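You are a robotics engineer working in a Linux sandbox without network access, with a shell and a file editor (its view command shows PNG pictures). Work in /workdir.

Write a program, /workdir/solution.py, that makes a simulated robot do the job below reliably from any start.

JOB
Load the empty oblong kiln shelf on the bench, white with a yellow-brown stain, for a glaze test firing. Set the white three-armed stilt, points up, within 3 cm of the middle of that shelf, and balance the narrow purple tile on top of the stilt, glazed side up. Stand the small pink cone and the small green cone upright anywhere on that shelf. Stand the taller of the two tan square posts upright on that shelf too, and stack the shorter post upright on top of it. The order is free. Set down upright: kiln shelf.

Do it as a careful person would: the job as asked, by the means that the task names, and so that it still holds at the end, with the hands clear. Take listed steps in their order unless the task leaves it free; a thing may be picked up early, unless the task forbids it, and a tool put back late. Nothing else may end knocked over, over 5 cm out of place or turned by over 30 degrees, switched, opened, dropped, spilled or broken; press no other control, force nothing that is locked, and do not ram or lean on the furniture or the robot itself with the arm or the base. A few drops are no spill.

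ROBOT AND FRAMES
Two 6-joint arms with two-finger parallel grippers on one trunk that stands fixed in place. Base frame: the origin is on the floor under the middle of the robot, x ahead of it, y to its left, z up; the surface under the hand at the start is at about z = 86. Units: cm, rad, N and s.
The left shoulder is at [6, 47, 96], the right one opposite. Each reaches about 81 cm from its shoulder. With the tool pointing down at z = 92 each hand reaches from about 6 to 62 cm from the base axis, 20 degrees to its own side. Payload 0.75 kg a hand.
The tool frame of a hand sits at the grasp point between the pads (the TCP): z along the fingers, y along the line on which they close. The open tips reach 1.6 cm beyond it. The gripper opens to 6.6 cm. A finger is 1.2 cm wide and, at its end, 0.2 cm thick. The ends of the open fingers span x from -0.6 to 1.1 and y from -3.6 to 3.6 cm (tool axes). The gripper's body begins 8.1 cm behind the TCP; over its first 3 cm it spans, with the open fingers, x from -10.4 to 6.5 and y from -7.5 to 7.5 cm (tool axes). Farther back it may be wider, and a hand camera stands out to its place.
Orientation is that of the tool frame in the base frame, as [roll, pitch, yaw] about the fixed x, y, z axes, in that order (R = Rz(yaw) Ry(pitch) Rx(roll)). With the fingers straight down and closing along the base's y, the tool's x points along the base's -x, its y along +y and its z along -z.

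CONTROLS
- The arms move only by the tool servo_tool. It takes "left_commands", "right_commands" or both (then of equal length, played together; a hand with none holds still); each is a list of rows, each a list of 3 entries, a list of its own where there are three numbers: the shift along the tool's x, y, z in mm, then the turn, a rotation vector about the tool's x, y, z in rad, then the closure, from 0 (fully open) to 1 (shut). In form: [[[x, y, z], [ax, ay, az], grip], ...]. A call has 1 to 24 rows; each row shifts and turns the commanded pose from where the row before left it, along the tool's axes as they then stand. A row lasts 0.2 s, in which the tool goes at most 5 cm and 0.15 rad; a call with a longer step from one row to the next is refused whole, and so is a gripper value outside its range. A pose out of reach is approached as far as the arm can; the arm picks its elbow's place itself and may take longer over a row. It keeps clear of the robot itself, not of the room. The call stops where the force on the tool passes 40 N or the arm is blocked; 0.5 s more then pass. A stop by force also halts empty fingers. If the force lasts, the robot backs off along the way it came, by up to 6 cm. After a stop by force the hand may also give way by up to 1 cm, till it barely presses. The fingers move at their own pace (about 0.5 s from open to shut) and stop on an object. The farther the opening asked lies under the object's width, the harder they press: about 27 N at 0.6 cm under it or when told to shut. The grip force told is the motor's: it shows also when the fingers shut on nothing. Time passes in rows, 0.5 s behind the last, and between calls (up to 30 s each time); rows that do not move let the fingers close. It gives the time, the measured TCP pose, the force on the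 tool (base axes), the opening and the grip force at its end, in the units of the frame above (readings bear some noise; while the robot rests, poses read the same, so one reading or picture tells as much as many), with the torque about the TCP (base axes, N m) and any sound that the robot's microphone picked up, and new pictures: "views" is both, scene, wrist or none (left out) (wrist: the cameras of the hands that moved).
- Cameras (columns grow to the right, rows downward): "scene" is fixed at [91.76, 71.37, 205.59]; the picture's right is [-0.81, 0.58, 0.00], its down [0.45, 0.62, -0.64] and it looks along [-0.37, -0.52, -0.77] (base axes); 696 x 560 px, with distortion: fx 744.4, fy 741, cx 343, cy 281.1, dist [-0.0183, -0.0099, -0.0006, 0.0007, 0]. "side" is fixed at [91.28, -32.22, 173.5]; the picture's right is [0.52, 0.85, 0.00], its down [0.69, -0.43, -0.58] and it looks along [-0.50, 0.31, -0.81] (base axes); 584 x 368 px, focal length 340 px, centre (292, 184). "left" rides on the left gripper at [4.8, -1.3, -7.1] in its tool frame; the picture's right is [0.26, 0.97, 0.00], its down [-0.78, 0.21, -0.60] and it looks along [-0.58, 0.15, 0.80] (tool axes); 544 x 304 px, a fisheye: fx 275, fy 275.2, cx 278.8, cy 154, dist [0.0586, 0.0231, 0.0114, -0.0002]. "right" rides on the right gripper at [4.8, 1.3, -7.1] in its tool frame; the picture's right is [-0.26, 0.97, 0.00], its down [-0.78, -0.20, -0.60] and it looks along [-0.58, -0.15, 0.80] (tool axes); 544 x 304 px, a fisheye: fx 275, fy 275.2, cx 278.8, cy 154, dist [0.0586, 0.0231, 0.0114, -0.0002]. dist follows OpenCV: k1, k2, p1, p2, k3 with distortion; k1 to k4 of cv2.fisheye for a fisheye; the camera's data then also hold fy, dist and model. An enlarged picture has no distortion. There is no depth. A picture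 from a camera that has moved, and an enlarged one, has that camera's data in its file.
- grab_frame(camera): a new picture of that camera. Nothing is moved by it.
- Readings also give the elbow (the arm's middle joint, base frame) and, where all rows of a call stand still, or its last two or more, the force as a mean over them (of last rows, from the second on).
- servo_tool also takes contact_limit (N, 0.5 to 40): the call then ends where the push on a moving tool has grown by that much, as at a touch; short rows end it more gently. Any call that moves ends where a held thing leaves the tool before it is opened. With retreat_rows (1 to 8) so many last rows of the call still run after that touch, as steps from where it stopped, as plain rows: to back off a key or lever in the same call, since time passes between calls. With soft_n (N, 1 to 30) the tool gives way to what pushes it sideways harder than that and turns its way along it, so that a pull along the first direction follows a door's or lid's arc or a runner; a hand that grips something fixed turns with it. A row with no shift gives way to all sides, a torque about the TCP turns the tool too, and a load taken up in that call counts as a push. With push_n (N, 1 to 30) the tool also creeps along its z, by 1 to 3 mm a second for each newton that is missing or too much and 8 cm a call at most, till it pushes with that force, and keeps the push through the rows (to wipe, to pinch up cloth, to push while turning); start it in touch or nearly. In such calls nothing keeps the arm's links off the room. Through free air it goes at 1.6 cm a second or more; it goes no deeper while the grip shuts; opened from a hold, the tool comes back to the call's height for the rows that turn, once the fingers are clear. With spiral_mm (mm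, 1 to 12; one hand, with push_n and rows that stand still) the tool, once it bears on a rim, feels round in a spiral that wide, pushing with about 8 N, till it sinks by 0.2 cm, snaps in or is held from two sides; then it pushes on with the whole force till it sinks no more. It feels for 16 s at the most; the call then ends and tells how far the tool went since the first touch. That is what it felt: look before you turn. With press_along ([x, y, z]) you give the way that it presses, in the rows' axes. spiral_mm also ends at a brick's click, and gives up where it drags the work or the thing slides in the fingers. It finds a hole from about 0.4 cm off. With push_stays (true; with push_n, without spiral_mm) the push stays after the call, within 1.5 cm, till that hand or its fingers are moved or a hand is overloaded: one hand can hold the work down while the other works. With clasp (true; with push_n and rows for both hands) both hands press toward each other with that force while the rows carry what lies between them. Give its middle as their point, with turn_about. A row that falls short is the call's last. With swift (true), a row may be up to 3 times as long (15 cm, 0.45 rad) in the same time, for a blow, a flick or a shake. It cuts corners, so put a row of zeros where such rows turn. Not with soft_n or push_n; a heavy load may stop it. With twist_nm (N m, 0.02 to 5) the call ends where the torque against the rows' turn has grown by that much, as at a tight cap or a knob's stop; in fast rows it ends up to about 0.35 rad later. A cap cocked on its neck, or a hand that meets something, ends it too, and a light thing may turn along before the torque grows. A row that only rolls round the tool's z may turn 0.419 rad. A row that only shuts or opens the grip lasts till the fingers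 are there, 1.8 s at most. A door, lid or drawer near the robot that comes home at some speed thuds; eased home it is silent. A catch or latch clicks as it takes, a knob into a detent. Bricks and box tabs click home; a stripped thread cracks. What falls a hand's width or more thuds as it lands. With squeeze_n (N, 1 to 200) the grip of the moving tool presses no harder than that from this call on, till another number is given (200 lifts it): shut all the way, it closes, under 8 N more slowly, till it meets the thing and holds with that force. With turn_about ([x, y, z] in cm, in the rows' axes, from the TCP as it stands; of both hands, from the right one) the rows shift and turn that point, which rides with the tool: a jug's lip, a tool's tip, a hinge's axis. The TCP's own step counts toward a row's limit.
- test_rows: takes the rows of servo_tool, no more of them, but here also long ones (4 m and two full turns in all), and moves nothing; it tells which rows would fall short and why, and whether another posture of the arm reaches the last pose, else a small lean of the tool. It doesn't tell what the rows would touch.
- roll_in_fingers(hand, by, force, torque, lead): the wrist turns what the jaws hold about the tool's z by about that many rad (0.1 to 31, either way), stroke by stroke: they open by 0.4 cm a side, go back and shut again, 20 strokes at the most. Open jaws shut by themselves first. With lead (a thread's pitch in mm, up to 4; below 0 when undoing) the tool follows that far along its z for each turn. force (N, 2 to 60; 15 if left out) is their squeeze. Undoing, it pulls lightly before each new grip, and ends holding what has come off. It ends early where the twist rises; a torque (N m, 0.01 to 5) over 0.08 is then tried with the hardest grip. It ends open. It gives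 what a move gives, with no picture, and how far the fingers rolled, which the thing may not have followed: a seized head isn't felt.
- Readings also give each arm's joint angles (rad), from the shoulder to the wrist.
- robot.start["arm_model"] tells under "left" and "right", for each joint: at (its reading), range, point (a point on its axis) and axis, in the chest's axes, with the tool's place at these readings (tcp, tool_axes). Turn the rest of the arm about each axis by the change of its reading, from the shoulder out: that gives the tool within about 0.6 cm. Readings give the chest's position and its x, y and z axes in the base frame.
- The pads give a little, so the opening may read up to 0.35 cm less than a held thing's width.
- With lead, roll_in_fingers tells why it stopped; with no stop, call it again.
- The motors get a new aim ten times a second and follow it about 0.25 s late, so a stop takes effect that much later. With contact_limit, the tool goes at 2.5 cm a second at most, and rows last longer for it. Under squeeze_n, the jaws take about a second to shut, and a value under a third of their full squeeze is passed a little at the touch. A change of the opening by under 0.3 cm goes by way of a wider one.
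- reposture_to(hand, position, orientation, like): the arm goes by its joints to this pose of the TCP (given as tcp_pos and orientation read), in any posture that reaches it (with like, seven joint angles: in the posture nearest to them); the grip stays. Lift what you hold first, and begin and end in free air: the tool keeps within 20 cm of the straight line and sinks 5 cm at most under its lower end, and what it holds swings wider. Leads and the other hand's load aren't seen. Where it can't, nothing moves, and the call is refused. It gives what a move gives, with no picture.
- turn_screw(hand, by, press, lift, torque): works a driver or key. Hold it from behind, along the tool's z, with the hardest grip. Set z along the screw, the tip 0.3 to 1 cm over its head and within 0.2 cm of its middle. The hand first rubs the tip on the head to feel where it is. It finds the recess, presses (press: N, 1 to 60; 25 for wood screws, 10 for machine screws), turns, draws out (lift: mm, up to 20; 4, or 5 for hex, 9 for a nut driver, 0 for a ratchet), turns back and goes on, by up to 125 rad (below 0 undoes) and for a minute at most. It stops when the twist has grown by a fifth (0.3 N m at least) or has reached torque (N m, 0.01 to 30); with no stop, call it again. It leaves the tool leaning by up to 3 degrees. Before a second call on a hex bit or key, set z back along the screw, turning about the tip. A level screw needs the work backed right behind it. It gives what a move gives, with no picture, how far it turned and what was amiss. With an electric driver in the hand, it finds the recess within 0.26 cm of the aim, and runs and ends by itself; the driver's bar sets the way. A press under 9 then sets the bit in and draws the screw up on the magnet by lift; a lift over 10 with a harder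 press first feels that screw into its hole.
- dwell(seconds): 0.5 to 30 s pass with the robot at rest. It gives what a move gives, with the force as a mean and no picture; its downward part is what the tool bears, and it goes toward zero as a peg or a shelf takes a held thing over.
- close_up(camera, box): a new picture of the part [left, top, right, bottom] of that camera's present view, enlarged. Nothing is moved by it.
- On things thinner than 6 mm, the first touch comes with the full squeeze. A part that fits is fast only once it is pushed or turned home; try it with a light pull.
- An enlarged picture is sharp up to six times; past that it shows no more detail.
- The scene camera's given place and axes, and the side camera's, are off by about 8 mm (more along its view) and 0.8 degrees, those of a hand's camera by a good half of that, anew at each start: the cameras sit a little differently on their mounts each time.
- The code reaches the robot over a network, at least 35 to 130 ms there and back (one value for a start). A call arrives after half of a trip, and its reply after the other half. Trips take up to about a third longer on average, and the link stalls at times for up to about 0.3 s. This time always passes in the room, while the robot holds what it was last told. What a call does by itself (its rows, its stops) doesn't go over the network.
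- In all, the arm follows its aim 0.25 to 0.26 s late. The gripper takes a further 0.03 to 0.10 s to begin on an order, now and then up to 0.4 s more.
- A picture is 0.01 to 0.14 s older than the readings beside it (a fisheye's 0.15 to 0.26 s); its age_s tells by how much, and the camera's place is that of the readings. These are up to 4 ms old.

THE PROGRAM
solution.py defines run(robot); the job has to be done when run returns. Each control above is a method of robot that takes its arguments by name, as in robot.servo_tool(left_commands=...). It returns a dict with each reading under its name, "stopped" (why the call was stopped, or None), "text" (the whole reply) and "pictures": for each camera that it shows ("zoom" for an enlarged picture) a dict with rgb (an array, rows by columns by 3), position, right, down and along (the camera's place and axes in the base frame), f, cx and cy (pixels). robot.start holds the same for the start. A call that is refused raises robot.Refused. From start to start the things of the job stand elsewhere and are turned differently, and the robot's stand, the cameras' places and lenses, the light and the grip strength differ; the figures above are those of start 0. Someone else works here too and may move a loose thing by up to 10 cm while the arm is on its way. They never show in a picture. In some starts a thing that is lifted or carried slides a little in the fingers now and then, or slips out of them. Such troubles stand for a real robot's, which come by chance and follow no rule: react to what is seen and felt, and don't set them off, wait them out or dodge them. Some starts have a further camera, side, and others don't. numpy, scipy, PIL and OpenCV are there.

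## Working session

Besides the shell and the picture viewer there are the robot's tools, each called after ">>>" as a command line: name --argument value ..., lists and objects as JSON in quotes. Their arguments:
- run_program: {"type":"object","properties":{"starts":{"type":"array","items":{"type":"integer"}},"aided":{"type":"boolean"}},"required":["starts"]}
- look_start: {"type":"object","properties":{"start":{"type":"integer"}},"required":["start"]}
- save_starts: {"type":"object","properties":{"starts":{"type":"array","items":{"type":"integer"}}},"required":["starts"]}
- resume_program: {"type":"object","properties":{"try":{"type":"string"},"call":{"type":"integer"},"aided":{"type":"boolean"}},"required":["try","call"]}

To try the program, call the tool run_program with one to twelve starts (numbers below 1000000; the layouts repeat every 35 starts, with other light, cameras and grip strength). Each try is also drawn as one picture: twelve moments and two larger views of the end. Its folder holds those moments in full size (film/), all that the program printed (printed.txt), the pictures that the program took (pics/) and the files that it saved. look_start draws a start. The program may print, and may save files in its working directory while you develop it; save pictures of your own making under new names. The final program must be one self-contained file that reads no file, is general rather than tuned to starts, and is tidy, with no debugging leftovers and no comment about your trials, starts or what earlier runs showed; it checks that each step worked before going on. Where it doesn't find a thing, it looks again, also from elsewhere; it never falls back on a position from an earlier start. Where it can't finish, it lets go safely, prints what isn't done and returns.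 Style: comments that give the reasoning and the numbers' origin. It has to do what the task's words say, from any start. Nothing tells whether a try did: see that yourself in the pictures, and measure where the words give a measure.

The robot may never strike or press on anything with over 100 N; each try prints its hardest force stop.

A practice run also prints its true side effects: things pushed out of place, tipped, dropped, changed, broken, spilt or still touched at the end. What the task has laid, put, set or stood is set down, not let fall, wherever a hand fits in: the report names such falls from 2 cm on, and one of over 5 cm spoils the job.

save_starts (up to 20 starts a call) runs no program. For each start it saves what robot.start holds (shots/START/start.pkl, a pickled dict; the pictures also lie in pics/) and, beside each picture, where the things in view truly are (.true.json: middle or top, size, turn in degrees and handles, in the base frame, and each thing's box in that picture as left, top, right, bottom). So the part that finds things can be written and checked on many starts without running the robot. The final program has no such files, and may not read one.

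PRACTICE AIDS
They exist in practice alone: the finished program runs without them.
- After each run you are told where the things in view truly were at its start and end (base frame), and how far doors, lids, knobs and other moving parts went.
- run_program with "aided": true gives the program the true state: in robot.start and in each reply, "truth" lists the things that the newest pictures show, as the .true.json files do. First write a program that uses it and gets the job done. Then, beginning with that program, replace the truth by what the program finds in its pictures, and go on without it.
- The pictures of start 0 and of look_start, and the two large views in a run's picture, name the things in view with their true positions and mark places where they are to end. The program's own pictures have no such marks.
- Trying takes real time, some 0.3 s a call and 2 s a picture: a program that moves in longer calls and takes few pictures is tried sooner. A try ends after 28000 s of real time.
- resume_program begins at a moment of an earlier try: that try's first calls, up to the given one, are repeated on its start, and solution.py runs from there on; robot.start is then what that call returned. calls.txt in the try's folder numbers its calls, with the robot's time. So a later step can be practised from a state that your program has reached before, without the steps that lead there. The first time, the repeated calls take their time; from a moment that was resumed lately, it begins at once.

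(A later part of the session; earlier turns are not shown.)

```bash
cd /workdir && cat dev/p9_plan.py
```

```text
# ---------------------------------------------------------------------------
# Planning. Every choice has a cost, about 1 for a mild drawback and infinite for what can't be done.
# ---------------------------------------------------------------------------

Grasp = namedtuple("Grasp", "tool width")                   # the tool's pose in the thing's frame
Plan = namedtuple("Plan", "cost arm name grasp goal")
# How the fingers lean against a thing's own vertical; the steep ones serve for one that has fallen over.
LEANS = np.array([-35, -25, -12, 0, 10, 20, 28, 35, 41, 46, 50]) * DEG
STEEP_LEANS = np.array([-115, -100, -85, -70, -60, -52, -44, 56, 65, 75, 90, 105, 120]) * DEG
# How far each finger stands off the thing on the way in, and after letting go.
ROOM_TO_PICK, ROOM_TO_LEAVE = 0.8, 0.45
BENCH_SOLID = Shape([box(-50, 150, -150, 150, -20, 0)], spacing=50)
SHELF_SOLID = Shape([box(-25, 25, -12.5, 12.5, 0, SHELF_HEIGHT)], spacing=0.6)
# How high things are carried: the hand strays by 0.3 cm, and a thing may slide down in it by 1.4 cm.
# Other things, which a touch would upset, are passed higher still.
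LIFT, EXTRA_LIFT = 1.8, 1.2


@functools.cache
def grasps(name):
    """The ways to hold an upright thing: tool poses in its frame, widths and costs."""
    if name == "stilt":
        # By an arm. Holding it far out puts the hub beyond the fingers, which adds reach.
        holds = [(*rot([0, 0, k * 120 * DEG])[:2, 0] * r, 0.3, k * 120 * DEG + turn, 1.2, cost)
                 for k in range(3) for r, cost in ((2.1, 0), (2.7, 0.2)) for turn in (0, np.pi)]
    elif name == "tile":
        # Off the middle, the fingers miss the stilt's points, but the tile's weight twists them.
        holds = [(x, 0, 0.3, turn, 1.9, (x / 4) ** 2) for x in np.arange(-4.8, 4.9, 1.2) for turn in (0, np.pi)]
    elif "cone" in name:
        # By the plate, as the spike would snap.
        holds = [(0, 0, 0.2, k * np.pi / 2, 3.4 if k % 2 else 2.6, 0.2 * (k % 2)) for k in range(4)]
    else:
        # Not below the centre of mass, so that the post hangs straight, with a good length to slide.
        shape = SHAPES[name]
        holds = [(0, 0, max(shape.height / 2, shape.height - 4), k * np.pi / 2, 2 * shape.corners[:, 0].max(), 0) for k in range(4)]
    tools, widths, costs = [], [], []
    for (x, y, z, heading, width, cost), lean in itertools.product(holds, [*LEANS, *STEEP_LEANS] if FALLEN[name] else LEANS):
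        # Leaning lowers one end of the fingertips' edges.
        pinch, turn = [x, y, max(z, 0.2 + 0.48 * min(abs(np.sin(lean)), 0.77))], tool_turn(heading, lean)
        tools.append(pose(turn, pinch - turn @ PINCH))
        widths.append(round(width, 1))
        costs.append(cost)
    return np.array(tools), np.array(widths), np.array(costs)


def opening(width, room):
    return round(min(width + 2 * room, OPEN), 1)


def withdrawn(name, frames, tools):
    """The tool drawn off the thing, half back along the fingers and half upward, till it is well above."""
    top = (frames[..., 2, :3] @ SHAPES[name].corners.T).max(-1) + frames[..., 2, 3]
    way = UP - tools[..., :3, 2]
    rise = np.maximum(top + 2.5 - (tools[..., :3, :3] @ PINCH + tools[..., :3, 3])[..., 2], 5.5)
    return poses(tools[..., :3, :3], tools[..., :3, 3] + way * (rise / way[..., 2])[..., None])


def posture_cost(arm, q):
    """Keeps off the joints' ends, off a straight wrist, where the rolls swing wildly, and off a straight
    elbow: below 0.7 rad its friction reads as a force of 40 N and stops the arm."""
    waist, shoulder, elbow, forearm, wrist, roll = np.moveaxis(q, -1, 0)
    inside = ((q > arm.chain.limits[:, 0] + 0.1) & (q < arm.chain.limits[:, 1] - 0.1)).all(-1)
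    fine = inside & (np.abs(waist) < 2) & (elbow > 0.68) & (elbow < 2.8) & (np.abs(forearm) < 2.2) & (wrist > 0.25)
    cost = (np.interp(elbow, [0.68, 0.8, 1.15], [7, 1.5, 0]) + np.interp(wrist, [0.25, 0.6], [1.5, 0])
            + 0.3 * forearm ** 2 + 0.1 * roll ** 2)
    # Where something has gone wrong once, another posture is likelier to do.
    cost += 3 * sum(np.abs(q - mishap).max(-1) < 0.15 for mishap in arm.mishaps)
    return np.where(fine, cost, np.inf)


def pose_cost(arm, tools):
    """The cost of picking or putting with the tool so. Leaning too far, a camera housing meets the bench."""
    lean = np.arctan2(-tools[..., 2, 0], -tools[..., 2, 2])
    fine = (lean > -46 * DEG) & (lean < 57 * DEG) & (np.abs(tools[..., 2, 1]) < 0.4)
    costs = np.full(lean.shape, np.inf)
    costs[fine] = 0.5 * ((lean[fine] - 0.1) / 0.6) ** 2 + posture_cost(arm, arm.posture(tools[fine]))
    return costs


def gap_between(shape, frames, solids):
    """For each of the shape's poses, roughly the least distance to the solids, up to 4 cm."""
    gaps = np.full(len(frames), 4.0)
    for other, frame in solids:
        relative = inverse(frame) @ frames
        turn, place = relative[:, :3, :3], relative[:, None, :3, 3]
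        near = shape.distance((other.middle - place) @ turn)[:, 0] < other.radius + gaps
        if near.any():
            turn, place = turn[near], place[near]
            gaps[near] = np.min([gaps[near], other.distance(shape.skin @ turn.transpose(0, 2, 1) + place).min(1),
                                 shape.distance((other.skin - place) @ turn).min(1)], 0)
    return gaps


def room(arm, tools, gap, solids):
    """For each pose of the tool, the least distance of hand and forearm to the solids and the arm itself."""
    hand = hand_shape(gap)
    gaps = gap_between(hand, tools, solids)
    _, elbow, wrist = arm.chain.forward(arm.posture(tools) + arm.offsets)
    shoulder = np.broadcast_to(arm.chain.shoulder, elbow.shape)

    def along(a, b, last=1.0):
        return apply(arm.base, a[:, None] + np.linspace(0, last, 9)[:, None] * (b - a)[:, None])

    forearm = along(elbow, wrist)
    for shape, frame in solids:
        gaps = np.minimum(gaps, shape.distance(apply(inverse(frame), forearm)).min(1) - 3.2)
    # The arm's own parts as rows of balls: the foot, the upper arm and the forearm short of the wrist.
    # Their places are exactly known, so room there counts threefold.
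    for balls, radius in ((along(shoulder - 12 * UP, shoulder), 7.5), (along(shoulder, elbow), 4.5),
                          (along(elbow, wrist, 0.64), 2.2)):
        local = (balls - tools[:, None, :3, 3]) @ tools[:, :3, :3]
        gaps = np.minimum(gaps, 3 * (hand.distance(local).min(1) - radius))
    return gaps


def tightness(gaps):
    return np.where(gaps > 0.3, np.interp(gaps, [0.3, 0.8, 2.5], [3, 1, 0]), np.inf)


def grounds(world):
    return [(BENCH_SOLID, flat_pose(0, 0, BENCH_Z, 0)), (SHELF_SOLID, world.shelf)]


def access_cost(world, arm, name, frames, tools, gap):
    """The cost of the hand's way between holding the thing in each pose and being drawn off it."""
    # Fingertips that hold a thing very low may touch the ground with it.
    spare = 0.0 if name in world.things else 0.35
    away = withdrawn(name, frames, tools)
    cost = np.where(np.isfinite(posture_cost(arm, arm.posture(away))), 0.0, np.inf)
    for share in (0, 0.2, 0.5, 1):
        some = np.isfinite(cost)
        stage = tools[some] + share * (away[some] - tools[some])
        cost[some] = np.maximum(cost[some], tightness(room(arm, stage, gap, world.solids(name))))
        if share in (0, 1):
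            cost[some] += np.where(gap_between(hand_shape(gap), stage, grounds(world)) > -spare, 0, np.inf)
    return cost


def pick_costs(world, arm, name):
    """What each grasp costs where the thing now is."""
    tools, widths, costs = grasps(name)
    frame = world.things[name]
    costs = costs + pose_cost(arm, frame @ tools)
    for width in np.unique(widths):
        some = np.isfinite(costs) & (widths == width)
        if some.any():
            costs[some] += access_cost(world, arm, name, frame, frame @ tools[some],
                                       opening(width, ROOM_TO_PICK))
    return costs


def on_support(name, goal):
    return name in SUPPORT and goal[2, 3] > SHELF_Z + 0.5 and goal[2, 2] > 0.9


def hover_height(name, goal):
    """How high over its goal a thing arrives."""
    return LIFT + EXTRA_LIFT * on_support(name, goal)


def reach_costs(arm, goals, tools):
    """The cost of the arm's posture for each goal (rows) and grasp (columns)."""
    placed = goals[:, None] @ tools
    placed[..., 2, 3] += 1.0
    return pose_cost(arm, placed)


def all_turns(name, frames, costs):
    """The poses with all their look-alikes, which differ in where a given hold puts the hand."""
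    count = SHAPES[name].symmetry
    alike = poses(turns(2, np.arange(count) * 2 * np.pi / count), np.zeros(3))
    return (frames[:, None] @ alike).reshape(-1, 4, 4), np.repeat(costs, count)


def spread_out(world, name, points, yaws):
    """Poses at those points that leave room round the thing, and the cost of their crowding."""
    nearest = np.full(len(points), 20.0)
    for shape, frame in world.solids(name):
        nearest = np.minimum(nearest, np.linalg.norm(points[:, None, :2] - apply(frame, shape.skin)[:, :2], axis=-1).min(1))
    free = nearest - np.linalg.norm(SHAPES[name].corners[:, :2], axis=1).max()
    frames = poses(turns(2, yaws), points[free > 1.5, None]).reshape(-1, 4, 4)
    return frames, np.repeat(np.interp(free[free > 1.5], [1.5, 4, 9], [3, 1, 0]), len(yaws))


def goals_for(world, name):
    """The poses in which a thing may end, and their costs."""
    if name in SUPPORT:
        frames = world.things[SUPPORT[name]] @ SEATS[name]
        return frames, np.zeros(len(frames))
    yaws = np.arange(0, 360 / SHAPES[name].symmetry, 15) * DEG
    if name == "stilt":
        # Up to 1.6 of the 3 cm allowed may be spent on reach; the rest is left for errors.
        spots = np.vstack([[0, 0, SHELF_HEIGHT], ring(0.8, SHELF_HEIGHT, 8), ring(1.6, SHELF_HEIGHT, 12)])
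        frames, costs = spread_out(world, name, apply(world.shelf, spots), yaws)
        return frames, costs + 0.6 * ((frames[:, :2, 3] - world.shelf[:2, 3]) ** 2).sum(1)
    # Well inside the rim, and outside the circle that the tile may sweep round the middle.
    spots = plane_grid(-21, 21.1, -8.75, 8.8, SHELF_HEIGHT, 1.75).reshape(-1, 3)
    frames, costs = spread_out(world, name, apply(world.shelf, spots[np.abs(spots[:, 0]) > 12]), yaws)
    local = np.abs(apply(inverse(world.shelf), frames[:, :3, 3]))
    costs += np.interp((SHELF_HALF - local[:, :2]).min(1), [3.5, 5.5], [0.5, 0])
    return frames, costs + np.interp(local[:, 0], [12, 16], [1, 0])


def follow_up_costs(world, arms, name, goals):
    """For each goal of the stilt or the tall post, the cost of then setting its load on it."""
    load = next((load for load in SUPPORT if SUPPORT[load] == name), None)
    if load is None:
        return np.zeros(len(goals))
    (tools, widths, plain), (seats, _) = grasps(load), all_turns(load, SEATS[load], 0)
    fit = tightness(gap_between(hand_shape(opening(widths[0], ROOM_TO_LEAVE)), (seats[:, None] @ tools).reshape(-1, 4, 4),
                                [(SHAPES[name], UPRIGHT)])).reshape(len(seats), -1)
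    best = np.full(len(goals), 30.0)
    for arm in arms:
        # A grasp that can't be had now can still be had by setting the load down on the way.
        costs = np.minimum(pick_costs(world, arm, load), plain + 6) if world.knows(load) else plain
        for seat, tight in zip(seats, fit):
            some = np.isfinite(tight + costs)
            best = np.minimum(best, (reach_costs(arm, goals @ seat, tools[some]) + (tight + costs)[some]).min(1))
    return best - best.min()


def level_routes(start, end):
    """The thing's poses, about 1.5 cm or 8 degrees apart, along the straight way and along bows beside it."""
    a, b = start[:3, 3], end[:3, 3]
    length = np.linalg.norm((b - a)[:2])
    across = np.cross(UP, b - a) / (length + 1e-6)
    turn = wrap(yaw_of(end @ inverse(start)))
    bows = [(0, 0)] + list(itertools.product((-8, 8, -16, 16), (0, -0.7, 0.7))) * int(length > 8)
    # The roll joint may allow only the long way round.
    for total in (turn, turn - 2 * np.pi * np.sign(turn)):
        tilt = rotvec(rot([0, 0, -total]) @ end[:3, :3] @ start[:3, :3].T)
        share = np.linspace(0, 1, int(max(length / 1.3, np.hypot(total, np.linalg.norm(tilt)) / 0.14)) + 3)
        turned = turns(2, total * share) @ Rotation.from_rotvec(np.outer(share, tilt)).as_matrix() @ start[:3, :3]
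        for width, skew in bows:
            aside = width * (np.sin(np.pi * share) + skew / 2 * np.sin(2 * np.pi * share))
            yield poses(turned, a + np.outer(share, b - a) + np.outer(aside, across))


def drivable(arm, q):
    """Whether the arm can go along those postures without stretching more than at their ends."""
    return (q[:, 2].min() > min(q[[0, -1], 2].min(), 0.8) - 0.04 and q[:, 4].min() > 0.2
            and np.abs(np.diff(q, axis=0)).max() < 0.5
            and ((q > arm.chain.limits[:, 0] + 0.06) & (q < arm.chain.limits[:, 1] - 0.06)).all())


def margins(frames, end_gaps, margin):
    """The room that a path must keep: the margin, or less near its ends, which are as tight as they are."""
    away = np.linalg.norm(frames[:, None, :2, 3] - frames[[0, -1], :2, 3], axis=-1)
    return np.minimum((end_gaps - 0.15 + 0.08 * away).min(1), margin)


def carry_path(world, arm, name, grasp, start, goal):
    """The postures that carry a lifted thing to just over its goal, and what that way costs.

    It keeps as low as all else allows, so that a thing that slips has little way to fall.
    """
    end = shifted(goal, hover_height(name, goal) * UP)
    solids = world.solids(name) + grounds(world)

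    def gaps(frames):
        sagged = poses(frames[:, :3, :3], frames[:, :3, 3] - EXTRA_LIFT * UP)
        return np.min([gap_between(SHAPES[name], frames, solids), gap_between(SHAPES[name], sagged, world.solids(name)),
                       room(arm, frames @ grasp.tool, grasp.width, solids)], 0)

    end_gaps, best = gaps(np.array([start, end])), (None, np.inf)
    for frames in level_routes(start, end):
        run = np.r_[0, np.cumsum(np.linalg.norm(np.diff(frames[:, :2, 3], axis=0), axis=1))]
        detour = 0.04 * (run[-1] - np.linalg.norm((end - start)[:2, 3]))
        if detour > best[1] - 0.3 or not drivable(arm, arm.posture(frames @ grasp.tool)):
            continue
        need, blocked = margins(frames, end_gaps, LIFT - 0.15), np.ones(len(frames), bool)
        for height in BENCH_Z + LIFT + np.array([0, 1.2, 2.2, 3.4, 4.6, 6, 7.5, 9.6, 11.5, 13.6, 16, 19, 23]):
            if blocked.any():
                frames[blocked, 2, 3] = height
                blocked[blocked] = gaps(frames[blocked]) < need[blocked]
        # Steps in height become steep ramps, and the ends are joined straight up and down.
        frames[[0, -1], 2, 3] = start[2, 3], end[2, 3]
        frames[:, 2, 3] = (frames[:, 2, 3] - 2 * np.abs(run - run[:, None])).max(1)
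        frames = np.concatenate([np.linspace(start, frames[0], 4), frames[1:-1], np.linspace(frames[-1], end, 4)])
        q = arm.posture(frames @ grasp.tool)
        over = (frames[:, 2, 3] - SHELF_Z - LIFT).clip(0)
        cost = detour + 0.012 * over.sum() + 0.15 * max(over.max() - over[[0, -1]].max(), 0)
        if not blocked.any() and cost < best[1] and drivable(arm, q):
            best = (q, cost)
    return best


def best_put(world, arm, name, start, holds, goals):
    """The cheapest plan to take a lifted thing from the start to one of the goals with one of the holds."""
    (tools, widths, hold_costs), (frames, goal_costs) = holds, all_turns(name, *goals)
    usable = np.isfinite(hold_costs)
    tools, widths, hold_costs = tools[usable], widths[usable], hold_costs[usable]
    way = np.linalg.norm(frames[:, :3, 3] - start[:3, 3], axis=1)
    costs = (goal_costs + 0.03 * way)[:, None] + hold_costs + reach_costs(arm, frames, tools)
    order = np.argsort(costs, axis=None)[:min(np.isfinite(costs).sum(), 1500)]
    best, tried = Plan(np.inf, arm, name, None, None), np.zeros(len(tools))
    # Collisions are dear to test, so the choices are tested in batches, the cheapest first.
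    for first in range(0, len(order), 150):
        goal, hold = np.unravel_index(order[first:first + 150], costs.shape)
        total = costs[goal, hold]
        if total[0] > best.cost - 0.5:
            break
        for width in np.unique(widths[hold]):
            some = widths[hold] == width
            total[some] += access_cost(world, arm, name, frames[goal[some]], frames[goal[some]] @ tools[hold[some]],
                                       opening(width, ROOM_TO_LEAVE))
        for i in np.argsort(total):
            # A hold that has been tried twice would do little better with another goal.
            if total[i] < best.cost - 0.5 and tried[hold[i]] < max(2, 8 // len(tools)) and tried.sum() < 12:
                tried[hold[i]] += 1
                grasp = Grasp(tools[hold[i]], widths[hold[i]])
                cost = total[i] + carry_path(world, arm, name, grasp, start, frames[goal[i]])[1]
                if cost < best.cost:
                    best = Plan(cost, arm, name, grasp, frames[goal[i]])
    return best


def plan_move(world, arms, name, goals):
    """The cheapest plan for a thing that is yet to be picked up."""
    tools, widths, _ = grasps(name)
    start = shifted(world.things[name], LIFT * UP)
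    return min((best_put(world, arm, name, start, (tools, widths, pick_costs(world, arm, name)), goals)
                for arm in arms), key=lambda plan: plan.cost)


def final_goals(world, arms, name, start):
    frames, costs = goals_for(world, name)
    if "cone" in name and start[2, 2] < 0.5:
        # The hand can't turn a fallen cone all the way up. Let go on an edge of its plate and leaning
        # by 30 degrees, half of what would tip it, the cone rights itself.
        tilts = np.array([lying(SHAPES[name], (0.58 * x, 0.58 * y, -1)) for x, y in ((1, 0), (-1, 0), (0, 1), (0, -1))])
        return (frames[::5, None] @ tilts).reshape(-1, 4, 4), np.repeat(costs[::5], 4)
    return frames, costs + follow_up_costs(world, arms, name, frames)


def spare_goals(world, name, start):
    """Poses on free bench before the shelves, where a thing can wait for another grasp.

    One that has fallen over may also stay on its side, and only be turned.
    """
    size = SHAPES[name].radius
    points = plane_grid(25.5 + size / 2, 50 - size, -48, 48, BENCH_Z, 4).reshape(-1, 3)
    # The map tells where there is bare wood, and so no other things.
    bare = cv2.blur(world.wood_map.known.astype(np.float32), (int(2 * (size + 2) / MAP_STEP),) * 2)
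    bare = sample(bare, (points[None, :, :2] - world.wood_map.points[0, 0, :2]) / MAP_STEP)[0] > 0.75
    points = points[bare & ~world.on_shelf(points, -size - 2)]
    frames, costs = spread_out(world, name, points, np.arange(0, 360 / SHAPES[name].symmetry, 30) * DEG)
    if start[2, 2] < 0.5 and FALLEN[name]:
        flat, crowding = spread_out(world, name, points, np.arange(0, 360, 45) * DEG)
        rest = max(FALLEN[name], key=lambda frame: frame[2, :3] @ start[2, :3])
        frames, costs = np.concatenate([frames, flat @ rest]), np.r_[costs, crowding + 3]
    return frames, costs


def relay_goals(world, arms, name, start, goals):
    """The spare poses, each with the cost of going on from there to one of the goals."""
    frames, costs = spare_goals(world, name, start)
    (tools, _, plain), (ends, end_costs) = grasps(name), all_turns(name, *goals)
    onward = np.full(len(frames), np.inf)
    for arm in arms:
        finish = (reach_costs(arm, ends, tools) + end_costs[:, None]).min(0) + plain
        some = np.argsort(finish)[:30]
        onward = np.minimum(onward, (reach_costs(arm, frames, tools[some]) + finish[some]).min(1))
    return frames, costs + onward


def plan_thing(world, arms, name, start, move):
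    """A plan that takes the thing to its goal or, if that is much dearer, to a place on the way.

    `move` gives the cheapest plan for some goals.
    """
    if name in SUPPORT and not world.done(SUPPORT[name]):
        return move(spare_goals(world, name, start))
    goals = final_goals(world, arms, name, start)
    plan = move(goals)
    if plan.cost > 8 and len(goals[0]):
        relay = move(relay_goals(world, arms, name, start, goals))
        if relay.cost < plan.cost:
            later = copy.copy(world)
            later.things = {**world.things, name: relay.goal}
            if plan_move(later, arms, name, goals).cost + 4 < plan.cost:
                return relay
    return plan


def between(first, last):
    return np.linspace(first, last, int(np.abs(last - first).max() / 0.04) + 2)


def ways_up(arm, q):
    """Ways to raise the hand from a posture, the plainest first."""
    tool = arm.tool(q)
    # Swinging the shoulder back works from any posture, but it also moves the hand outward.
    ways = [q[None]] + [between(q, q - angle * np.eye(6)[1]) for angle in (0.12, 0.25, 0.45)]
    for way, length in itertools.product((UP - tool[:3, 2], UP, -tool[:3, 2]), (7, 14)):
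        line = arm.posture(np.linspace(tool, shifted(tool, length * way / np.linalg.norm(way)), 10))
        ways += [line] * bool(drivable(arm, line))
    return ways


def free_path(world, arm, goal):
    """Postures, leg by leg, that take the empty hand to the goal posture; None if all ways are shut."""
    solids = world.solids() + grounds(world)
    outs, ins = ways_up(arm, arm.q), ways_up(arm, goal)
    # A way that lacks some of the 3 cm of room, or a little near a tight end, is the last resort.
    best = (0.55, None)
    for first, last in sorted(itertools.product(range(len(outs)), range(len(ins))), key=sum):
        legs = [outs[first], between(outs[first][-1], ins[last][-1]), ins[last][::-1]]
        tools = arm.tool(np.concatenate(legs))
        gaps = room(arm, tools, round(arm.gap, 1), solids)
        need = margins(tools, gaps[[0, -1]], 3.0)
        lack = ((need - gaps) / np.maximum(need, 0.5)).max()
        if lack < best[0]:
            best = (lack, [leg for leg in legs if len(leg) > 1])
        if lack <= 0:
            break
    return best[1]


def viewpoint(world, arms, point, earlier):
    """The arm and posture that best see the point, from another side than the earlier cameras' places."""
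    turn = tool_turn(np.arange(0, 360, 30)[:, None] * DEG, np.array([0, 20, 40]) * DEG).reshape(-1, 3, 3)
    # A point here in the tool frame shows between the open fingers, 24 cm from the camera.
    tools = poses(turn, point - turn @ [-5, 0, 15])
    best = (np.inf, None, None)
    for arm in arms:
        q, eyes = arm.posture(tools), (tools @ arm.given_mount)[:, :3, 3]
        cost = posture_cost(arm, q) + tightness(room(arm, tools, OPEN, world.solids() + grounds(world)) - 1.5)
        cost += 5 * np.array([hidden_by(world.solids(*world.lost), eye, point[None] + UP)[0] for eye in eyes])
        cost += 0.2 * (eyes[:, 2].max() - eyes[:, 2])
        for other in earlier:
            cost += 3 * (np.linalg.norm(eyes - other, axis=1) < 15)
        if cost.min() < best[0]:
            best = (cost.min(), arm, q[cost.argmin()])
    return best[1:]
```

>>> run_program --starts '[142,216,364,105,253]'

```text
start 142: the program ran to its end; ended at 706 s after 341 calls; force stops 0; side effects: none; picture: runs/012_start142/film.png
truly, at the start (base frame, cm): kiln stilt middle [28.7, -5.3, 87.2], turned 61.0 degrees; half kiln shelf top [67.6, -21.7, 88.2], turned 88.0 degrees; liner tile middle [39.4, -28.8, 86.5], turned -140.0 degrees; firing cone middle [28.0, -21.2, 87.1], turned -97.0 degrees; guard cone middle [32.7, -39.1, 87.1], turned 85.0 degrees; kiln post middle [33.8, 8.9, 91.1], turned -164.0 degrees; short kiln post middle [27.3, 9.6, 88.5], turned -85.0 degrees; guard cone tip middle [32.7, -39.0, 89.5], turned to 0.0 degrees (shut 0.0, open 95.0); firing cone tip middle [27.9, -21.3, 89.5], turned to 0.0 degrees (shut 0.0, open 95.0); kitchen scale tare button middle [54.4, 49.5, 87.9], slid to -0.0 (shut 0.0, open 0.2); square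 tile middle [57.0, 37.0, 86.5], turned -96.0 degrees; kitchen scale middle [63.0, 55.0, 86.9], turned -90.0 degrees; sponge middle [71.0, 35.0, 87.6]; half kiln shelf middle [67.6, -21.7, 87.1], turned 88.0 degrees
truly, at the end (base frame, cm): kiln stilt middle [68.0, -22.0, 89.4], turned -30.0 degrees; half kiln shelf top [67.6, -21.7, 88.2], turned 88.0 degrees; liner tile middle [67.5, -21.1, 89.9], turned 0.0 degrees; firing cone middle [59.7, -38.9, 89.3], turned -165.0 degrees; guard cone middle [68.7, -42.8, 89.3], turned 15.0 degrees; kiln post middle [59.4, -7.4, 93.3], turned -135.0 degrees; short kiln post middle [59.5, -7.2, 100.9], turned -134.0 degrees
truly, parts that move: guard cone tip turns from 0 (shut) to 95 (open) degrees: 0 at the start, 0 to 0 on the way, 0 at the end; firing cone tip turns from 0 (shut) to 95 (open) degrees: 0 at the start, 0 to 0 on the way, 0 at the end; kitchen scale tare button slides from 0 (shut) to 2 (open) mm: -0 at the start, -0 to -0 on the way, -0 at the end; second kiln isolator lever turns from -40 (shut) to 40 (open) degrees: 40 at the start, 40 to 40 on the way, 40 at the end
Looking again, as the fingers did not close on the pink cone.
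Looking again, as the fingers did not close on the pink cone.
Looking again, as the pink cone lies otherwise than it seemed.
The shelf is loaded.
sim 706 real 750 cpu 135 calls 341 pics 77

start 216: the program ran to its end; ended at 537 s after 249 calls; force stops 0; side effects: none; picture: runs/012_start216/film.png
truly, at the start (base frame, cm): kiln stilt middle [34.8, 16.5, 87.2], turned -118.0 degrees; half kiln shelf top [70.8, 11.4, 88.2], turned -108.0 degrees; liner tile middle [32.5, 3.7, 86.5], turned -27.0 degrees; firing cone middle [26.3, -6.1, 87.1], turned 173.0 degrees; guard cone middle [42.3, -24.7, 87.1], turned -150.0 degrees; kiln post middle [38.4, 24.6, 91.1], turned -82.0 degrees; short kiln post middle [31.9, 37.6, 88.5], turned 137.0 degrees; firing cone tip middle [26.2, -6.1, 89.5], turned to 0.0 degrees (shut 0.0, open 95.0); guard cone tip middle [42.3, -24.8, 89.5], turned to 0.0 degrees (shut 0.0, open 95.0)
truly, at the end (base frame, cm): kiln stilt middle [69.6, 11.7, 89.4], turned 164.0 degrees; half kiln shelf top [70.8, 11.4, 88.2], turned -108.0 degrees; liner tile middle [70.7, 12.0, 89.9], turned -46.0 degrees; firing cone middle [55.9, -6.0, 89.3], turned 45.0 degrees; guard cone middle [64.3, -8.4, 89.3], turned 135.0 degrees; kiln post middle [68.1, 30.7, 93.3], turned -15.0 degrees; short kiln post middle [68.5, 30.6, 100.9], turned 75.0 degrees
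truly, parts that move: firing cone tip turns from 0 (shut) to 95 (open) degrees: 0 at the start, 0 to 0 on the way, 0 at the end; guard cone tip turns from 0 (shut) to 95 (open) degrees: 0 at the start, 0 to 0 on the way, 0 at the end; kitchen scale tare button slides from 0 (shut) to 2 (open) mm: -0 at the start, -0 to -0 on the way, -0 at the end
Looking again, as the pink cone is not where it was.
The shelf is loaded.
sim 537 real 605 cpu 118 calls 249 pics 62

start 364: the program ran to its end; ended at 529 s after 256 calls; force stops 1, the hardest at 40 N; side effects: none; picture: runs/012_start364/film.png
truly, at the start (base frame, cm): kiln stilt middle [32.0, 21.0, 87.2], turned 36.0 degrees; half kiln shelf top [55.2, 1.6, 88.2], turned -91.0 degrees; liner tile middle [36.6, 2.8, 86.5], turned 98.0 degrees; firing cone middle [29.6, -7.0, 87.1], turned -85.0 degrees; guard cone middle [34.2, -26.8, 87.1], turned -28.0 degrees; kiln post middle [26.5, 32.8, 91.1], turned -84.0 degrees; short kiln post middle [35.6, 34.5, 88.5], turned -148.0 degrees; firing cone tip middle [29.6, -7.1, 89.5], turned to 0.0 degrees (shut 0.0, open 95.0); guard cone tip middle [34.3, -26.9, 89.5], turned to 0.0 degrees (shut 0.0, open 95.0); half kiln shelf middle [55.2, 1.6, 87.1], turned -91.0 degrees
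truly, at the end (base frame, cm): kiln stilt middle [54.0, 2.8, 89.4], turned 120.0 degrees; half kiln shelf top [55.2, 1.6, 88.2], turned -91.0 degrees; liner tile middle [54.1, 1.8, 89.9], turned 151.0 degrees; firing cone middle [47.9, -15.6, 89.3], turned -151.0 degrees; guard cone middle [62.0, -17.7, 89.3], turned 28.0 degrees; kiln post middle [48.4, 20.9, 93.3], turned -121.0 degrees; short kiln post middle [48.4, 20.9, 100.9], turned -120.0 degrees
truly, parts that move: firing cone tip turns from 0 (shut) to 95 (open) degrees: 0 at the start, 0 to 0 on the way, 0 at the end; guard cone tip turns from 0 (shut) to 95 (open) degrees: 0 at the start, 0 to 0 on the way, 0 at the end; kitchen scale tare button slides from 0 (shut) to 2 (open) mm: -0 at the start, -0 to -0 on the way, -0 at the end
Looking again, as the stilt is not where it was.
Looking again, as stopped in row 11 (right hand): the force on the tool passed its limit at 40 N (the readings are from after the stop); the commanded pose is now the measured one.
Looking again, as the tall post is not where it was.
Looking again, as the tall post is not where it was.
The shelf is loaded.
sim 528 real 620 cpu 122 calls 256 pics 64

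start 105: the program ran to its end; ended at 543 s after 267 calls; force stops 0; side effects: none; picture: runs/012_start105/film.png
truly, at the start (base frame, cm): kiln stilt middle [26.6, 17.0, 87.2], turned -104.0 degrees; half kiln shelf top [61.6, 11.2, 88.2], turned 107.0 degrees; liner tile middle [33.8, -0.8, 86.5], turned -39.0 degrees; firing cone middle [24.5, -21.2, 87.1], turned -86.0 degrees; guard cone middle [29.4, -21.8, 87.1], turned -25.0 degrees; kiln post middle [34.7, 14.9, 91.1], turned 2.0 degrees; short kiln post middle [38.9, 39.4, 88.5], turned -13.0 degrees; firing cone tip middle [24.5, -21.3, 89.5], turned to 0.0 degrees (shut 0.0, open 95.0); guard cone tip middle [29.5, -21.9, 89.5], turned to 0.0 degrees (shut 0.0, open 95.0); half kiln shelf middle [61.6, 11.2, 87.1], turned 107.0 degrees
truly, at the end (base frame, cm): kiln stilt middle [61.2, 10.8, 89.4], turned -105.0 degrees; half kiln shelf top [61.6, 11.2, 88.2], turned 107.0 degrees; liner tile middle [61.2, 10.9, 89.9], turned -14.0 degrees; firing cone middle [59.3, -11.3, 89.3], turned -60.0 degrees; guard cone middle [56.8, -2.9, 89.3], turned 31.0 degrees; kiln post middle [50.0, 25.9, 93.3], turned 75.0 degrees; short kiln post middle [49.9, 25.8, 100.9], turned -16.0 degrees; kitchen scale tare button middle [54.4, 69.5, 87.9], slid to -0.0 (shut 0.0, open 0.2)
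truly, parts that move: firing cone tip turns from 0 (shut) to 95 (open) degrees: 0 at the start, 0 to 0 on the way, 0 at the end; guard cone tip turns from 0 (shut) to 95 (open) degrees: 0 at the start, 0 to 0 on the way, 0 at the end; kitchen scale tare button slides from 0 (shut) to 2 (open) mm: -0 at the start, -0 to -0 on the way, -0 at the end
Looking again, as stopped in row 7 (left hand): the held thing left the tool; the commanded pose is now the measured one.
The shelf is loaded.
sim 543 real 618 cpu 131 calls 267 pics 66

start 253: the program ran to its end; ended at 476 s after 235 calls; force stops 0; side effects: none; picture: runs/012_start253/film.png
truly, at the start (base frame, cm): kiln stilt middle [34.7, 9.2, 87.2], turned 1.0 degrees; half kiln shelf top [58.9, 14.0, 88.2], turned -89.0 degrees; liner tile middle [30.1, -3.7, 86.5], turned 78.0 degrees; firing cone middle [29.9, -17.1, 87.1], turned -26.0 degrees; guard cone middle [34.9, -28.9, 87.1], turned -170.0 degrees; kiln post middle [40.6, 26.2, 91.1], turned -55.0 degrees; short kiln post middle [30.3, 35.4, 88.5], turned -14.0 degrees; firing cone tip middle [30.0, -17.2, 89.5], turned to 0.0 degrees (shut 0.0, open 95.0); guard cone tip middle [34.8, -28.9, 89.5], turned to 0.0 degrees (shut 0.0, open 95.0); half kiln shelf middle [58.9, 14.0, 87.1], turned -89.0 degrees
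truly, at the end (base frame, cm): kiln stilt middle [59.3, 14.3, 89.4], turned 15.0 degrees; half kiln shelf top [58.9, 14.0, 88.2], turned -90.0 degrees; liner tile middle [58.5, 13.8, 89.9], turned 166.0 degrees; firing cone middle [53.8, -3.5, 89.3], turned 45.0 degrees; guard cone middle [61.0, -7.0, 89.3], turned -44.0 degrees; kiln post middle [51.7, 31.3, 93.3], turned -16.0 degrees; short kiln post middle [51.6, 31.4, 100.9], turned -16.0 degrees; kitchen scale tare button middle [54.4, 79.5, 87.9], slid to -0.0 (shut 0.0, open 0.2)
truly, parts that move: firing cone tip turns from 0 (shut) to 95 (open) degrees: 0 at the start, 0 to 0 on the way, 0 at the end; guard cone tip turns from 0 (shut) to 95 (open) degrees: 0 at the start, 0 to 0 on the way, 0 at the end; kitchen scale tare button slides from 0 (shut) to 2 (open) mm: -0 at the start, -0 to -0 on the way, -0 at the end
The shelf is loaded.
sim 476 real 545 cpu 107 calls 235 pics 57
```

```bash
cd /workdir; grep -n -E "PLAN|TROUBLE|HUNT" runs/012_start142/log.txt | cut -c1-200; awk '/PLAN pink/{f=1} f{print} /PLAN green/{exit}' runs/012_start142/log.txt | grep -v "  follow" | cut -c1-170 | head -90
```

```text
19:  79.1 PLAN stilt 3.0 1s right (28.97 -7.59 86.00 y61) -> (68.40 -23.10 88.20 y-30) lean 35 at [-1.05 -1.82  0.48] c41
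44: 141.1 PLAN tile 5.8 0s right (40.21 -30.48 86.00 y40) -> (68.26 -22.59 89.37 y-180) lean -25 at [4.8 0.  0.4] c71
79: 221.7 PLAN pink cone 1.2 1s right (28.70 -23.01 86.00 y-97) -> (60.89 -40.39 88.20 y-165) lean 10 at [0.   0.   0.28] c111
99: 266.2 PLAN pink cone 2.0 0s right (28.84 -22.92 86.83 y-96 t26.3) -> (60.89 -40.39 88.20 y-45) lean -12 at [0.  0.  0.3] c133
109: 290.0 TROUBLE the fingers did not close on the pink cone c144
115: 303.8 PLAN pink cone 2.1 0s right (28.88 -22.88 86.83 y-96 t26.3) -> (60.89 -40.39 88.20 y-60) lean -25 at [0.  0.  0.4] c151
125: 330.0 TROUBLE the fingers did not close on the pink cone c163
131: 344.0 PLAN pink cone 2.1 0s right (28.79 -22.70 86.83 y-91 t26.3) -> (60.89 -40.39 88.20 y15) lean 10 at [0.   0.   0.28] c170
135: 354.9 TROUBLE the pink cone lies otherwise than it seemed c176
138: 374.1 PLAN pink cone 1.3 0s right (28.80 -22.55 86.04 y-94 t8.3) -> (60.89 -40.39 88.20 y-165) lean 10 at [0.   0.   0.28] c182
159: 420.5 PLAN pink cone 1.4 1s right (28.96 -22.65 86.00 y-95) -> (60.89 -40.39 88.20 y-165) lean 20 at [0.   0.   0.36] c205
184: 478.1 PLAN green cone 3.7 0s right (33.63 -40.91 86.00 y85) -> (69.54 -44.14 88.20 y15) lean 28 at [0.   0.   0.43] c232
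209: 540.2 PLAN tall post 4.7 1s right (34.24 7.20 86.00 y16) -> (60.11 -7.10 88.20 y45) lean 46 at [0.   0.   6.15] c262
234: 615.0 PLAN short post 5.4 3s right (27.73 7.83 86.00 y5) -> (59.95 -8.95 98.35 y-45) lean 41 at [0.   0.   2.52] c298
 221.7 PLAN pink cone 1.2 1s right (28.70 -23.01 86.00 y-97) -> (60.89 -40.39 88.20 y-165) lean 10 at [0.   0.   0.28] c111
 224.6   gap 5.0 -> 5.01 c112
 232.8   look right v022 c116 was off [ 0.04 -0.05 -0.02] [ 0.06 -0.13  0.07] deg sd 0.02 
 232.8    check pink cone True q0.99 s1.00 [-0.    0.06  0.  ] [0.   0.   0.57] 
 232.8   move right [ 28.62 -23.68  94.65] first None miss [-0.02  0.07  0.07] 0.7 deg calls 0 lead [-0.  0.  0.  0.  0. -0.]
 237.5   move right [ 28.68 -23.11  88.08] first [ 0.04 -0.06  0.11] miss [ 0.04 -0.06  0.11] 0.4 deg calls 1 lead [-0.  0.  0.  0.  0. -0.]
 238.3   look right v023 c119 was off [ 0.02 -0.03  0.02] [-0.07  0.03 -0.01] deg sd 0.02 
 238.3    check pink cone True q0.98 s0.97 [ 0. -0.  0.] [0.   0.   0.13] 
 243.2   move right [ 28.7  -22.96  86.28] first [-0.05 -0.13  0.09] miss [-0.03  0.    0.07] 0.3 deg calls 2 lead [-1. -3.  4.  1. -0. -5.]
 244.7   gap 0 -> 2.5 c122
 246.7   move right [ 28.73 -22.96  88.02] first [-0.07  0.06  0.17] miss [-0.07  0.06  0.17] 0.3 deg calls 1 lead [-0. -1.  2.  1. -0. -2.]
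 247.5   look right v024 c125 was off [-0.01  0.01 -0.03] [0.02 0.02 0.01] deg sd 0.02 
 247.5    in hand q0.93 s0.45 u0.85 [-0.05 -0.04 -0.51] [  5.43 -25.68  -0.57] gap 2.5 (28.84 -22.92 88.13 y-96 t26.3)
 247.5  replan pink cone inf 1s
 252.2   move right [ 28.8  -22.97  86.52] first [-0.05  0.05  0.07] miss [-0.05  0.05  0.07] 0.3 deg calls 1 lead [-0. -1.  1.  0. -0. -1.]
 253.6   gap 5.0 -> 4.97 c127
 257.5   move right [ 28.78 -23.76  94.69] first [-0.04 -0.11  0.19] miss [-0.04 -0.11  0.19] 0.4 deg calls 1 lead [-0. -0.  1.  0. -0. -1.]
 266.2   scene v025 c132
 266.2   scene v026 c133 [ 28.84 -22.92  88.83]
 266.2    check pink cone True q0.56 s1.00 [0. 0. 0.] [0. 0. 0.] 
 266.2 PLAN pink cone 2.0 0s right (28.84 -22.92 86.83 y-96 t26.3) -> (60.89 -40.39 88.20 y-45) lean -12 at [0.  0.  0.3] c133
 266.2   gap 5.0 -> 4.97 c133
 276.8   look right v027 c138 was off [-0.05  0.   -0.  ] [ 0.01 -0.06 -0.01] deg sd 0.02 
 276.8    check pink cone True q0.75 s1.00 [-0.07 -0.03 -0.  ] [ 0.   -0.    5.13] 
 280.6   move right [ 28.35 -23.98  94.69] first [-0.04  0.17  0.27] miss [-0.04  0.17  0.27] 0.8 deg calls 1 lead [-0. -0.  0.  0. -0. -0.]
 283.2   move right [ 28.65 -23.29  88.89] first [-0.04 -0.04 -0.02] miss [-0.04 -0.04 -0.02] 0.0 deg calls 1 lead [-0. -0.  0.  0. -0. -0.]
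 284.1   look right v028 c142 was off [ 0.05 -0.01  0.01] [0.   0.01 0.02] deg sd 0.02 
 284.1    check pink cone True q0.70 s1.00 [ 0.11  0.07 -0.  ] [-0.    0.   -5.33] 
 288.6   move right [ 28.84 -23.    87.1 ] first [ 0.05 -0.02  0.04] miss [ 0.05 -0.02  0.04] 0.3 deg calls 1 lead [-0. -0.  0.  0. -0. -0.]
 290.0   gap 0 -> 0.76 c144
 290.0 TROUBLE the fingers did not close on the pink cone c144
 291.6   gap 2.3600000000000003 -> 2.35 c145
 295.0   move right [ 28.54 -23.81  94.12] first [-0.03 -0.08  0.13] miss [-0.03 -0.08  0.13] 0.3 deg calls 1 lead [-0. -0.  0.  0. -0. -0.]
 303.8   scene v029 c150
 303.8   scene v030 c151 [ 28.88 -22.88  88.83]
 303.8    check pink cone True q0.58 s1.00 [0. 0. 0.] [0. 0. 0.] 
 303.8 PLAN pink cone 2.1 0s right (28.88 -22.88 86.83 y-96 t26.3) -> (60.89 -40.39 88.20 y-60) lean -25 at [0.  0.  0.4] c151
 306.3   gap 5.0 -> 5.04 c152
 315.9   look right v031 c157 was off [-0.03  0.02 -0.02] [ 0.   -0.02 -0.03] deg sd 0.02 
 315.9    check pink cone True q0.73 s1.00 [-0.04  0.17  0.  ] [-0.    0.    8.94] 
 320.5   move right [ 28.46 -22.94  94.69] first [-0.05 -0.08  0.14] miss [-0.05 -0.08  0.14] 0.3 deg calls 1 lead [-0. -0.  0.  0. -0. -0.]
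 323.1   move right [ 28.73 -22.9   88.99] first [-0.05 -0.02  0.06] miss [-0.05 -0.02  0.06] 0.4 deg calls 1 lead [-0. -0.  0.  0. -0. -0.]
 323.9   look right v032 c161 was off [-0.02 -0.01  0.02] [-0.03 -0.   -0.02] deg sd 0.02 
 323.9    check pink cone True q0.68 s1.00 [-0.05  0.01 -0.  ] [ 0.   -0.   -4.35] 
 328.4   move right [ 28.74 -22.87  87.2 ] first [-0.03  0.    0.12] miss [-0.03  0.    0.12] 0.2 deg calls 1 lead [-0. -0.  0.  0. -0. -0.]
 330.0   gap 0 -> 1.08 c163
 330.0 TROUBLE the fingers did not close on the pink cone c163
 331.9   gap 2.68 -> 2.66 c164
 335.3   move right [ 28.44 -22.89  94.  ] first [-0.05 -0.08  0.27] miss [-0.05 -0.08  0.27] 0.5 deg calls 1 lead [-0. -0.  0.  0. -0. -0.]
 344.0   scene v033 c169
 344.0   scene v034 c170 [ 28.79 -22.7   88.83]
 344.0    check pink cone True q0.55 s1.00 [0. 0. 0.] [0. 0. 0.] 
 344.0 PLAN pink cone 2.1 0s right (28.79 -22.70 86.83 y-91 t26.3) -> (60.89 -40.39 88.20 y15) lean 10 at [0.   0.   0.28] c170
 346.6   gap 5.0 -> 5.0 c171
 354.9   look right v035 c176 was off [-0.02 -0.09 -0.01] [-0.03 -0.05  0.02] deg sd 0.02 
 354.9    check pink cone True q0.87 s1.00 [ 0.01  0.15 -0.79] [-18.31   2.67  -2.67] 
 354.9 TROUBLE the pink cone lies otherwise than it seemed c176
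 360.1   move right [ 27.95 -24.73 101.2 ] first [-0.03 -0.08  0.2 ] miss [-0.03 -0.08  0.2 ] 0.4 deg calls 1 lead [-0. -0.  0.  0. -0. -0.]
 374.1   scene v036 c182
 374.1 PLAN pink cone 1.3 0s right (28.80 -22.55 86.04 y-94 t8.3) -> (60.89 -40.39 88.20 y-165) lean 10 at [0.   0.   0.28] c182
 376.5   gap 4.2 -> 4.16 c183
 384.8   look right v037 c187 was off [ 0.02  0.08 -0.01] [0.03 0.03 0.03] deg sd 0.02 
 384.8    check pink cone True q0.87 s1.00 [0.05 0.08 0.  ] [-0.    0.    0.44] 
 384.8   move right [ 28.44 -23.73  94.59] first None miss [-0.07 -0.03  0.32] 0.5 deg calls 0 lead [-0. -0.  0.  0. -0. -0.]
 389.7   move right [ 28.74 -22.77  88.1 ] first [ 0.11 -0.09  0.1 ] miss [ 0.11 -0.09  0.1 ] 0.2 deg calls 1 lead [-0. -0.  0.  0. -0. -0.]
 390.5   look right v038 c190 was off [ 0.02 -0.01 -0.01] [0.02 0.02 0.02] deg sd 0.02 
 390.5    check pink cone True q0.94 s0.83 [ 0.02  0.   -0.  ] [0.   0.   0.39] 
 397.0   move right [ 28.84 -22.5   86.32] first [ 0.06 -0.16 -0.04] miss [-0.02 -0.06 -0.07] 0.4 deg calls 3 lead [ -1.   0.   4. -11.  -3.   3.]
 398.4   gap 0 -> 2.5 c194
 400.4   move right [ 28.87 -22.44  88.2 ] first [-0.04  0.04  0.27] miss [-0.04  0.04  0.27] 0.4 deg calls 1 lead [-1.  0.  2. -5. -2.  1.]
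 401.2   look right v039 c197 was off [ 0.    0.02 -0.02] [0.06 0.01 0.01] deg sd 0.02 
 401.2    in hand q0.96 s0.44 u0.65 [ 0.05 -0.   -0.71] [  4.96 -24.09   0.67] gap 2.5 (28.93 -22.59 88.23 y-92 t32.2)
 401.2  replan pink cone inf 1s
 406.2   move right [ 28.96 -22.45  86.7 ] first [-0.   -0.04  0.09] miss [-0.   -0.04  0.09] 0.3 deg calls 1 lead [-0.  0.  1. -3. -1.  1.]
 407.7   gap 5.0 -> 5.02 c199
 411.5   move right [ 28.6  -23.64  94.55] first [-0.09 -0.08  0.22] miss [-0.09 -0.08  0.22] 0.3 deg calls 1 lead [-0.  0.  0. -1. -0.  0.]
 420.5   scene v040 c204
 420.5   scene v041 c205 [ 28.93 -22.59  89.03]
 420.5    search pink cone (28.96 -22.65 86.00 y-95) 0.3s
 420.5    check pink cone True q0.54 s1.00 [ 0.03 -0.06 -1.03] [-30.29  11.06   0.26] 
 420.5 PLAN pink cone 1.4 1s right (28.96 -22.65 86.00 y-95) -> (60.89 -40.39 88.20 y-165) lean 20 at [0.   0.   0.36] c205
 420.5   gap 5.0 -> 5.02 c205
 430.8   look right v042 c209 was off [-0.01 -0.02  0.04] [-0.06 -0.05 -0.03] deg sd 0.02 
 430.8    check pink cone True q0.99 s1.00 [ 0.    0.07 -0.  ] [0.   0.   0.61] 
 434.2   move right [ 28.86 -24.04  94.65] first [-0.1  -0.07  0.04] miss [-0.1  -0.07  0.04] 0.3 deg calls 1 lead [-0.  0.  0. -0. -0.  0.]
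 437.2   move right [ 28.94 -22.89  88.14] first [0.09 0.04 0.08] miss [0.09 0.04 0.08] 0.3 deg calls 1 lead [-0.  0.  0. -0. -0.  0.]
 438.0   look right v043 c213 was off [ 0.02 -0.01  0.01] [-0.02  0.02  0.02] deg sd 0.02 
 438.0    check pink cone True q1.00 s0.76 [-0.    0.02 -0.  ] [ 0.  -0.  -0.3] 
 442.0   move right [ 28.96 -22.56  86.36] first [0.01 0.02 0.08] miss [0.01 0.02 0.08] 0.3 deg calls 1 lead [-0.  0.  0. -0. -0.  0.]
 443.4   gap 0 -> 2.49 c215
```

```bash
cd /workdir && grep -n -E "PLAN|TROUBLE|HUNT|CALL" runs/012_start364/log.txt | cut -c1-220; grep -n -E "PLAN|TROUBLE|HUNT|CALL" runs/012_start105/log.txt | cut -c1-220
```

```text
19:  90.0 PLAN stilt 2.9 1s left (31.66 20.70 86.00 y36) -> (55.02 2.38 88.20 y-120) lean 35 at [-1.05 -1.82  0.48] c43
24: 103.5 TROUBLE the stilt is not where it was c49
27: 124.0 PLAN stilt 2.8 1s left (29.39 15.86 86.00 y36) -> (55.02 2.38 88.20 y120) lean 35 at [2.1  0.   0.48] c55
53: 182.9 PLAN tile 4.1 1s left (36.96 2.86 86.00 y98) -> (54.47 2.00 89.37 y151) lean 28 at [4.8  0.   0.43] c83
85: 249.0 PLAN pink cone 0.7 1s right (30.00 -7.04 86.00 y-84) -> (48.41 -15.62 88.20 y-150) lean 10 at [0.   0.   0.28] c117
110: 307.2 PLAN green cone 2.3 0s right (34.72 -26.86 86.00 y-27) -> (60.65 -17.49 88.20 y30) lean 28 at [0.   0.   0.43] c145
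124: 333.2   CALL 159 servo_tool stopped in row 11 (right hand): the force on the tool passed its limit at 40 N (the readings are from after the stop); the commanded pose is now the measured one | stops so far: 1, the ha
125: 333.2 TROUBLE stopped in row 11 (right hand): the force on the tool passed its limit at 40 N (the readings are from after the stop); the commanded pose is now the measured one c159
142: 373.2 PLAN tall post 1.1 1s left (26.57 32.80 86.00 y6) -> (48.76 21.13 88.20 y-30) lean 10 at [0.   0.   6.15] c183
168: 427.2 PLAN short post 2.2 7s left (35.68 34.54 86.00 y33) -> (48.67 21.08 98.35 y60) lean 10 at [0.   0.   2.52] c210
186: 472.1 TROUBLE the tall post is not where it was c229
195: 486.7 TROUBLE the tall post is not where it was c235
25: 102.1 HUNTED stilt True
29: 112.9 PLAN stilt 4.1 7s left (26.57 17.12 86.00 y17) -> (61.55 10.70 88.20 y15) lean 28 at [-1.05  1.82  0.43] c52
61: 177.7 PLAN tile 5.1 1s left (33.70 -1.32 86.00 y141) -> (61.13 10.35 89.37 y166) lean 28 at [4.8  0.   0.43] c85
71: 207.4   CALL 101 servo_tool stopped in row 7 (left hand): the held thing left the tool; the commanded pose is now the measured one | stopped in row 7 (left hand): the held thing left the tool; the commanded pose is n
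72: 207.4 TROUBLE stopped in row 7 (left hand): the held thing left the tool; the commanded pose is now the measured one c101
73: 208.5 TROUBLE the tile has slipped out c102
80: 223.8 PLAN tile 5.8 1s left (34.05 -1.15 86.00 y142) -> (61.13 10.35 89.37 y166) lean 20 at [4.8  0.   0.36] c110
112: 287.2 PLAN pink cone 3.6 5s right (24.31 -21.74 86.00 y-87) -> (59.19 -11.93 88.20 y-60) lean 28 at [0.   0.   0.43] c143
139: 351.3 PLAN green cone 5.5 0s right (29.34 -22.38 86.00 y-25) -> (56.68 -3.55 88.20 y30) lean 35 at [0.   0.   0.48] c174
166: 413.9 PLAN tall post 0.8 4s left (34.52 14.44 86.17 y2 t1.9) -> (49.83 25.46 88.20 y75) lean 0 at [0.   0.   6.15] c208
191: 475.1 PLAN short post 1.9 7s left (38.77 38.96 86.00 y77) -> (49.89 25.39 98.35 y75) lean 10 at [0.   0.   2.52] c235
```

```bash
cd /workdir && cat dev/show.py; OMP_NUM_THREADS=1 timeout 100 python dev/show.py 012_start142 23 24 28 39
```

```text
from devu import *
ims=[overlay(sys.argv[1],int(n)) for n in sys.argv[2:]]
ims=[cv2.resize(i,(480,int(480*i.shape[0]/i.shape[1])),interpolation=cv2.INTER_AREA) if len(ims)>2 else i for i in ims]
h=max(i.shape[0] for i in ims); w=max(i.shape[1] for i in ims)
save(sheet([np.pad(i,((0,h-i.shape[0]),(0,w-i.shape[1]),(0,0))) for i in ims],min(3,len(ims))))
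```

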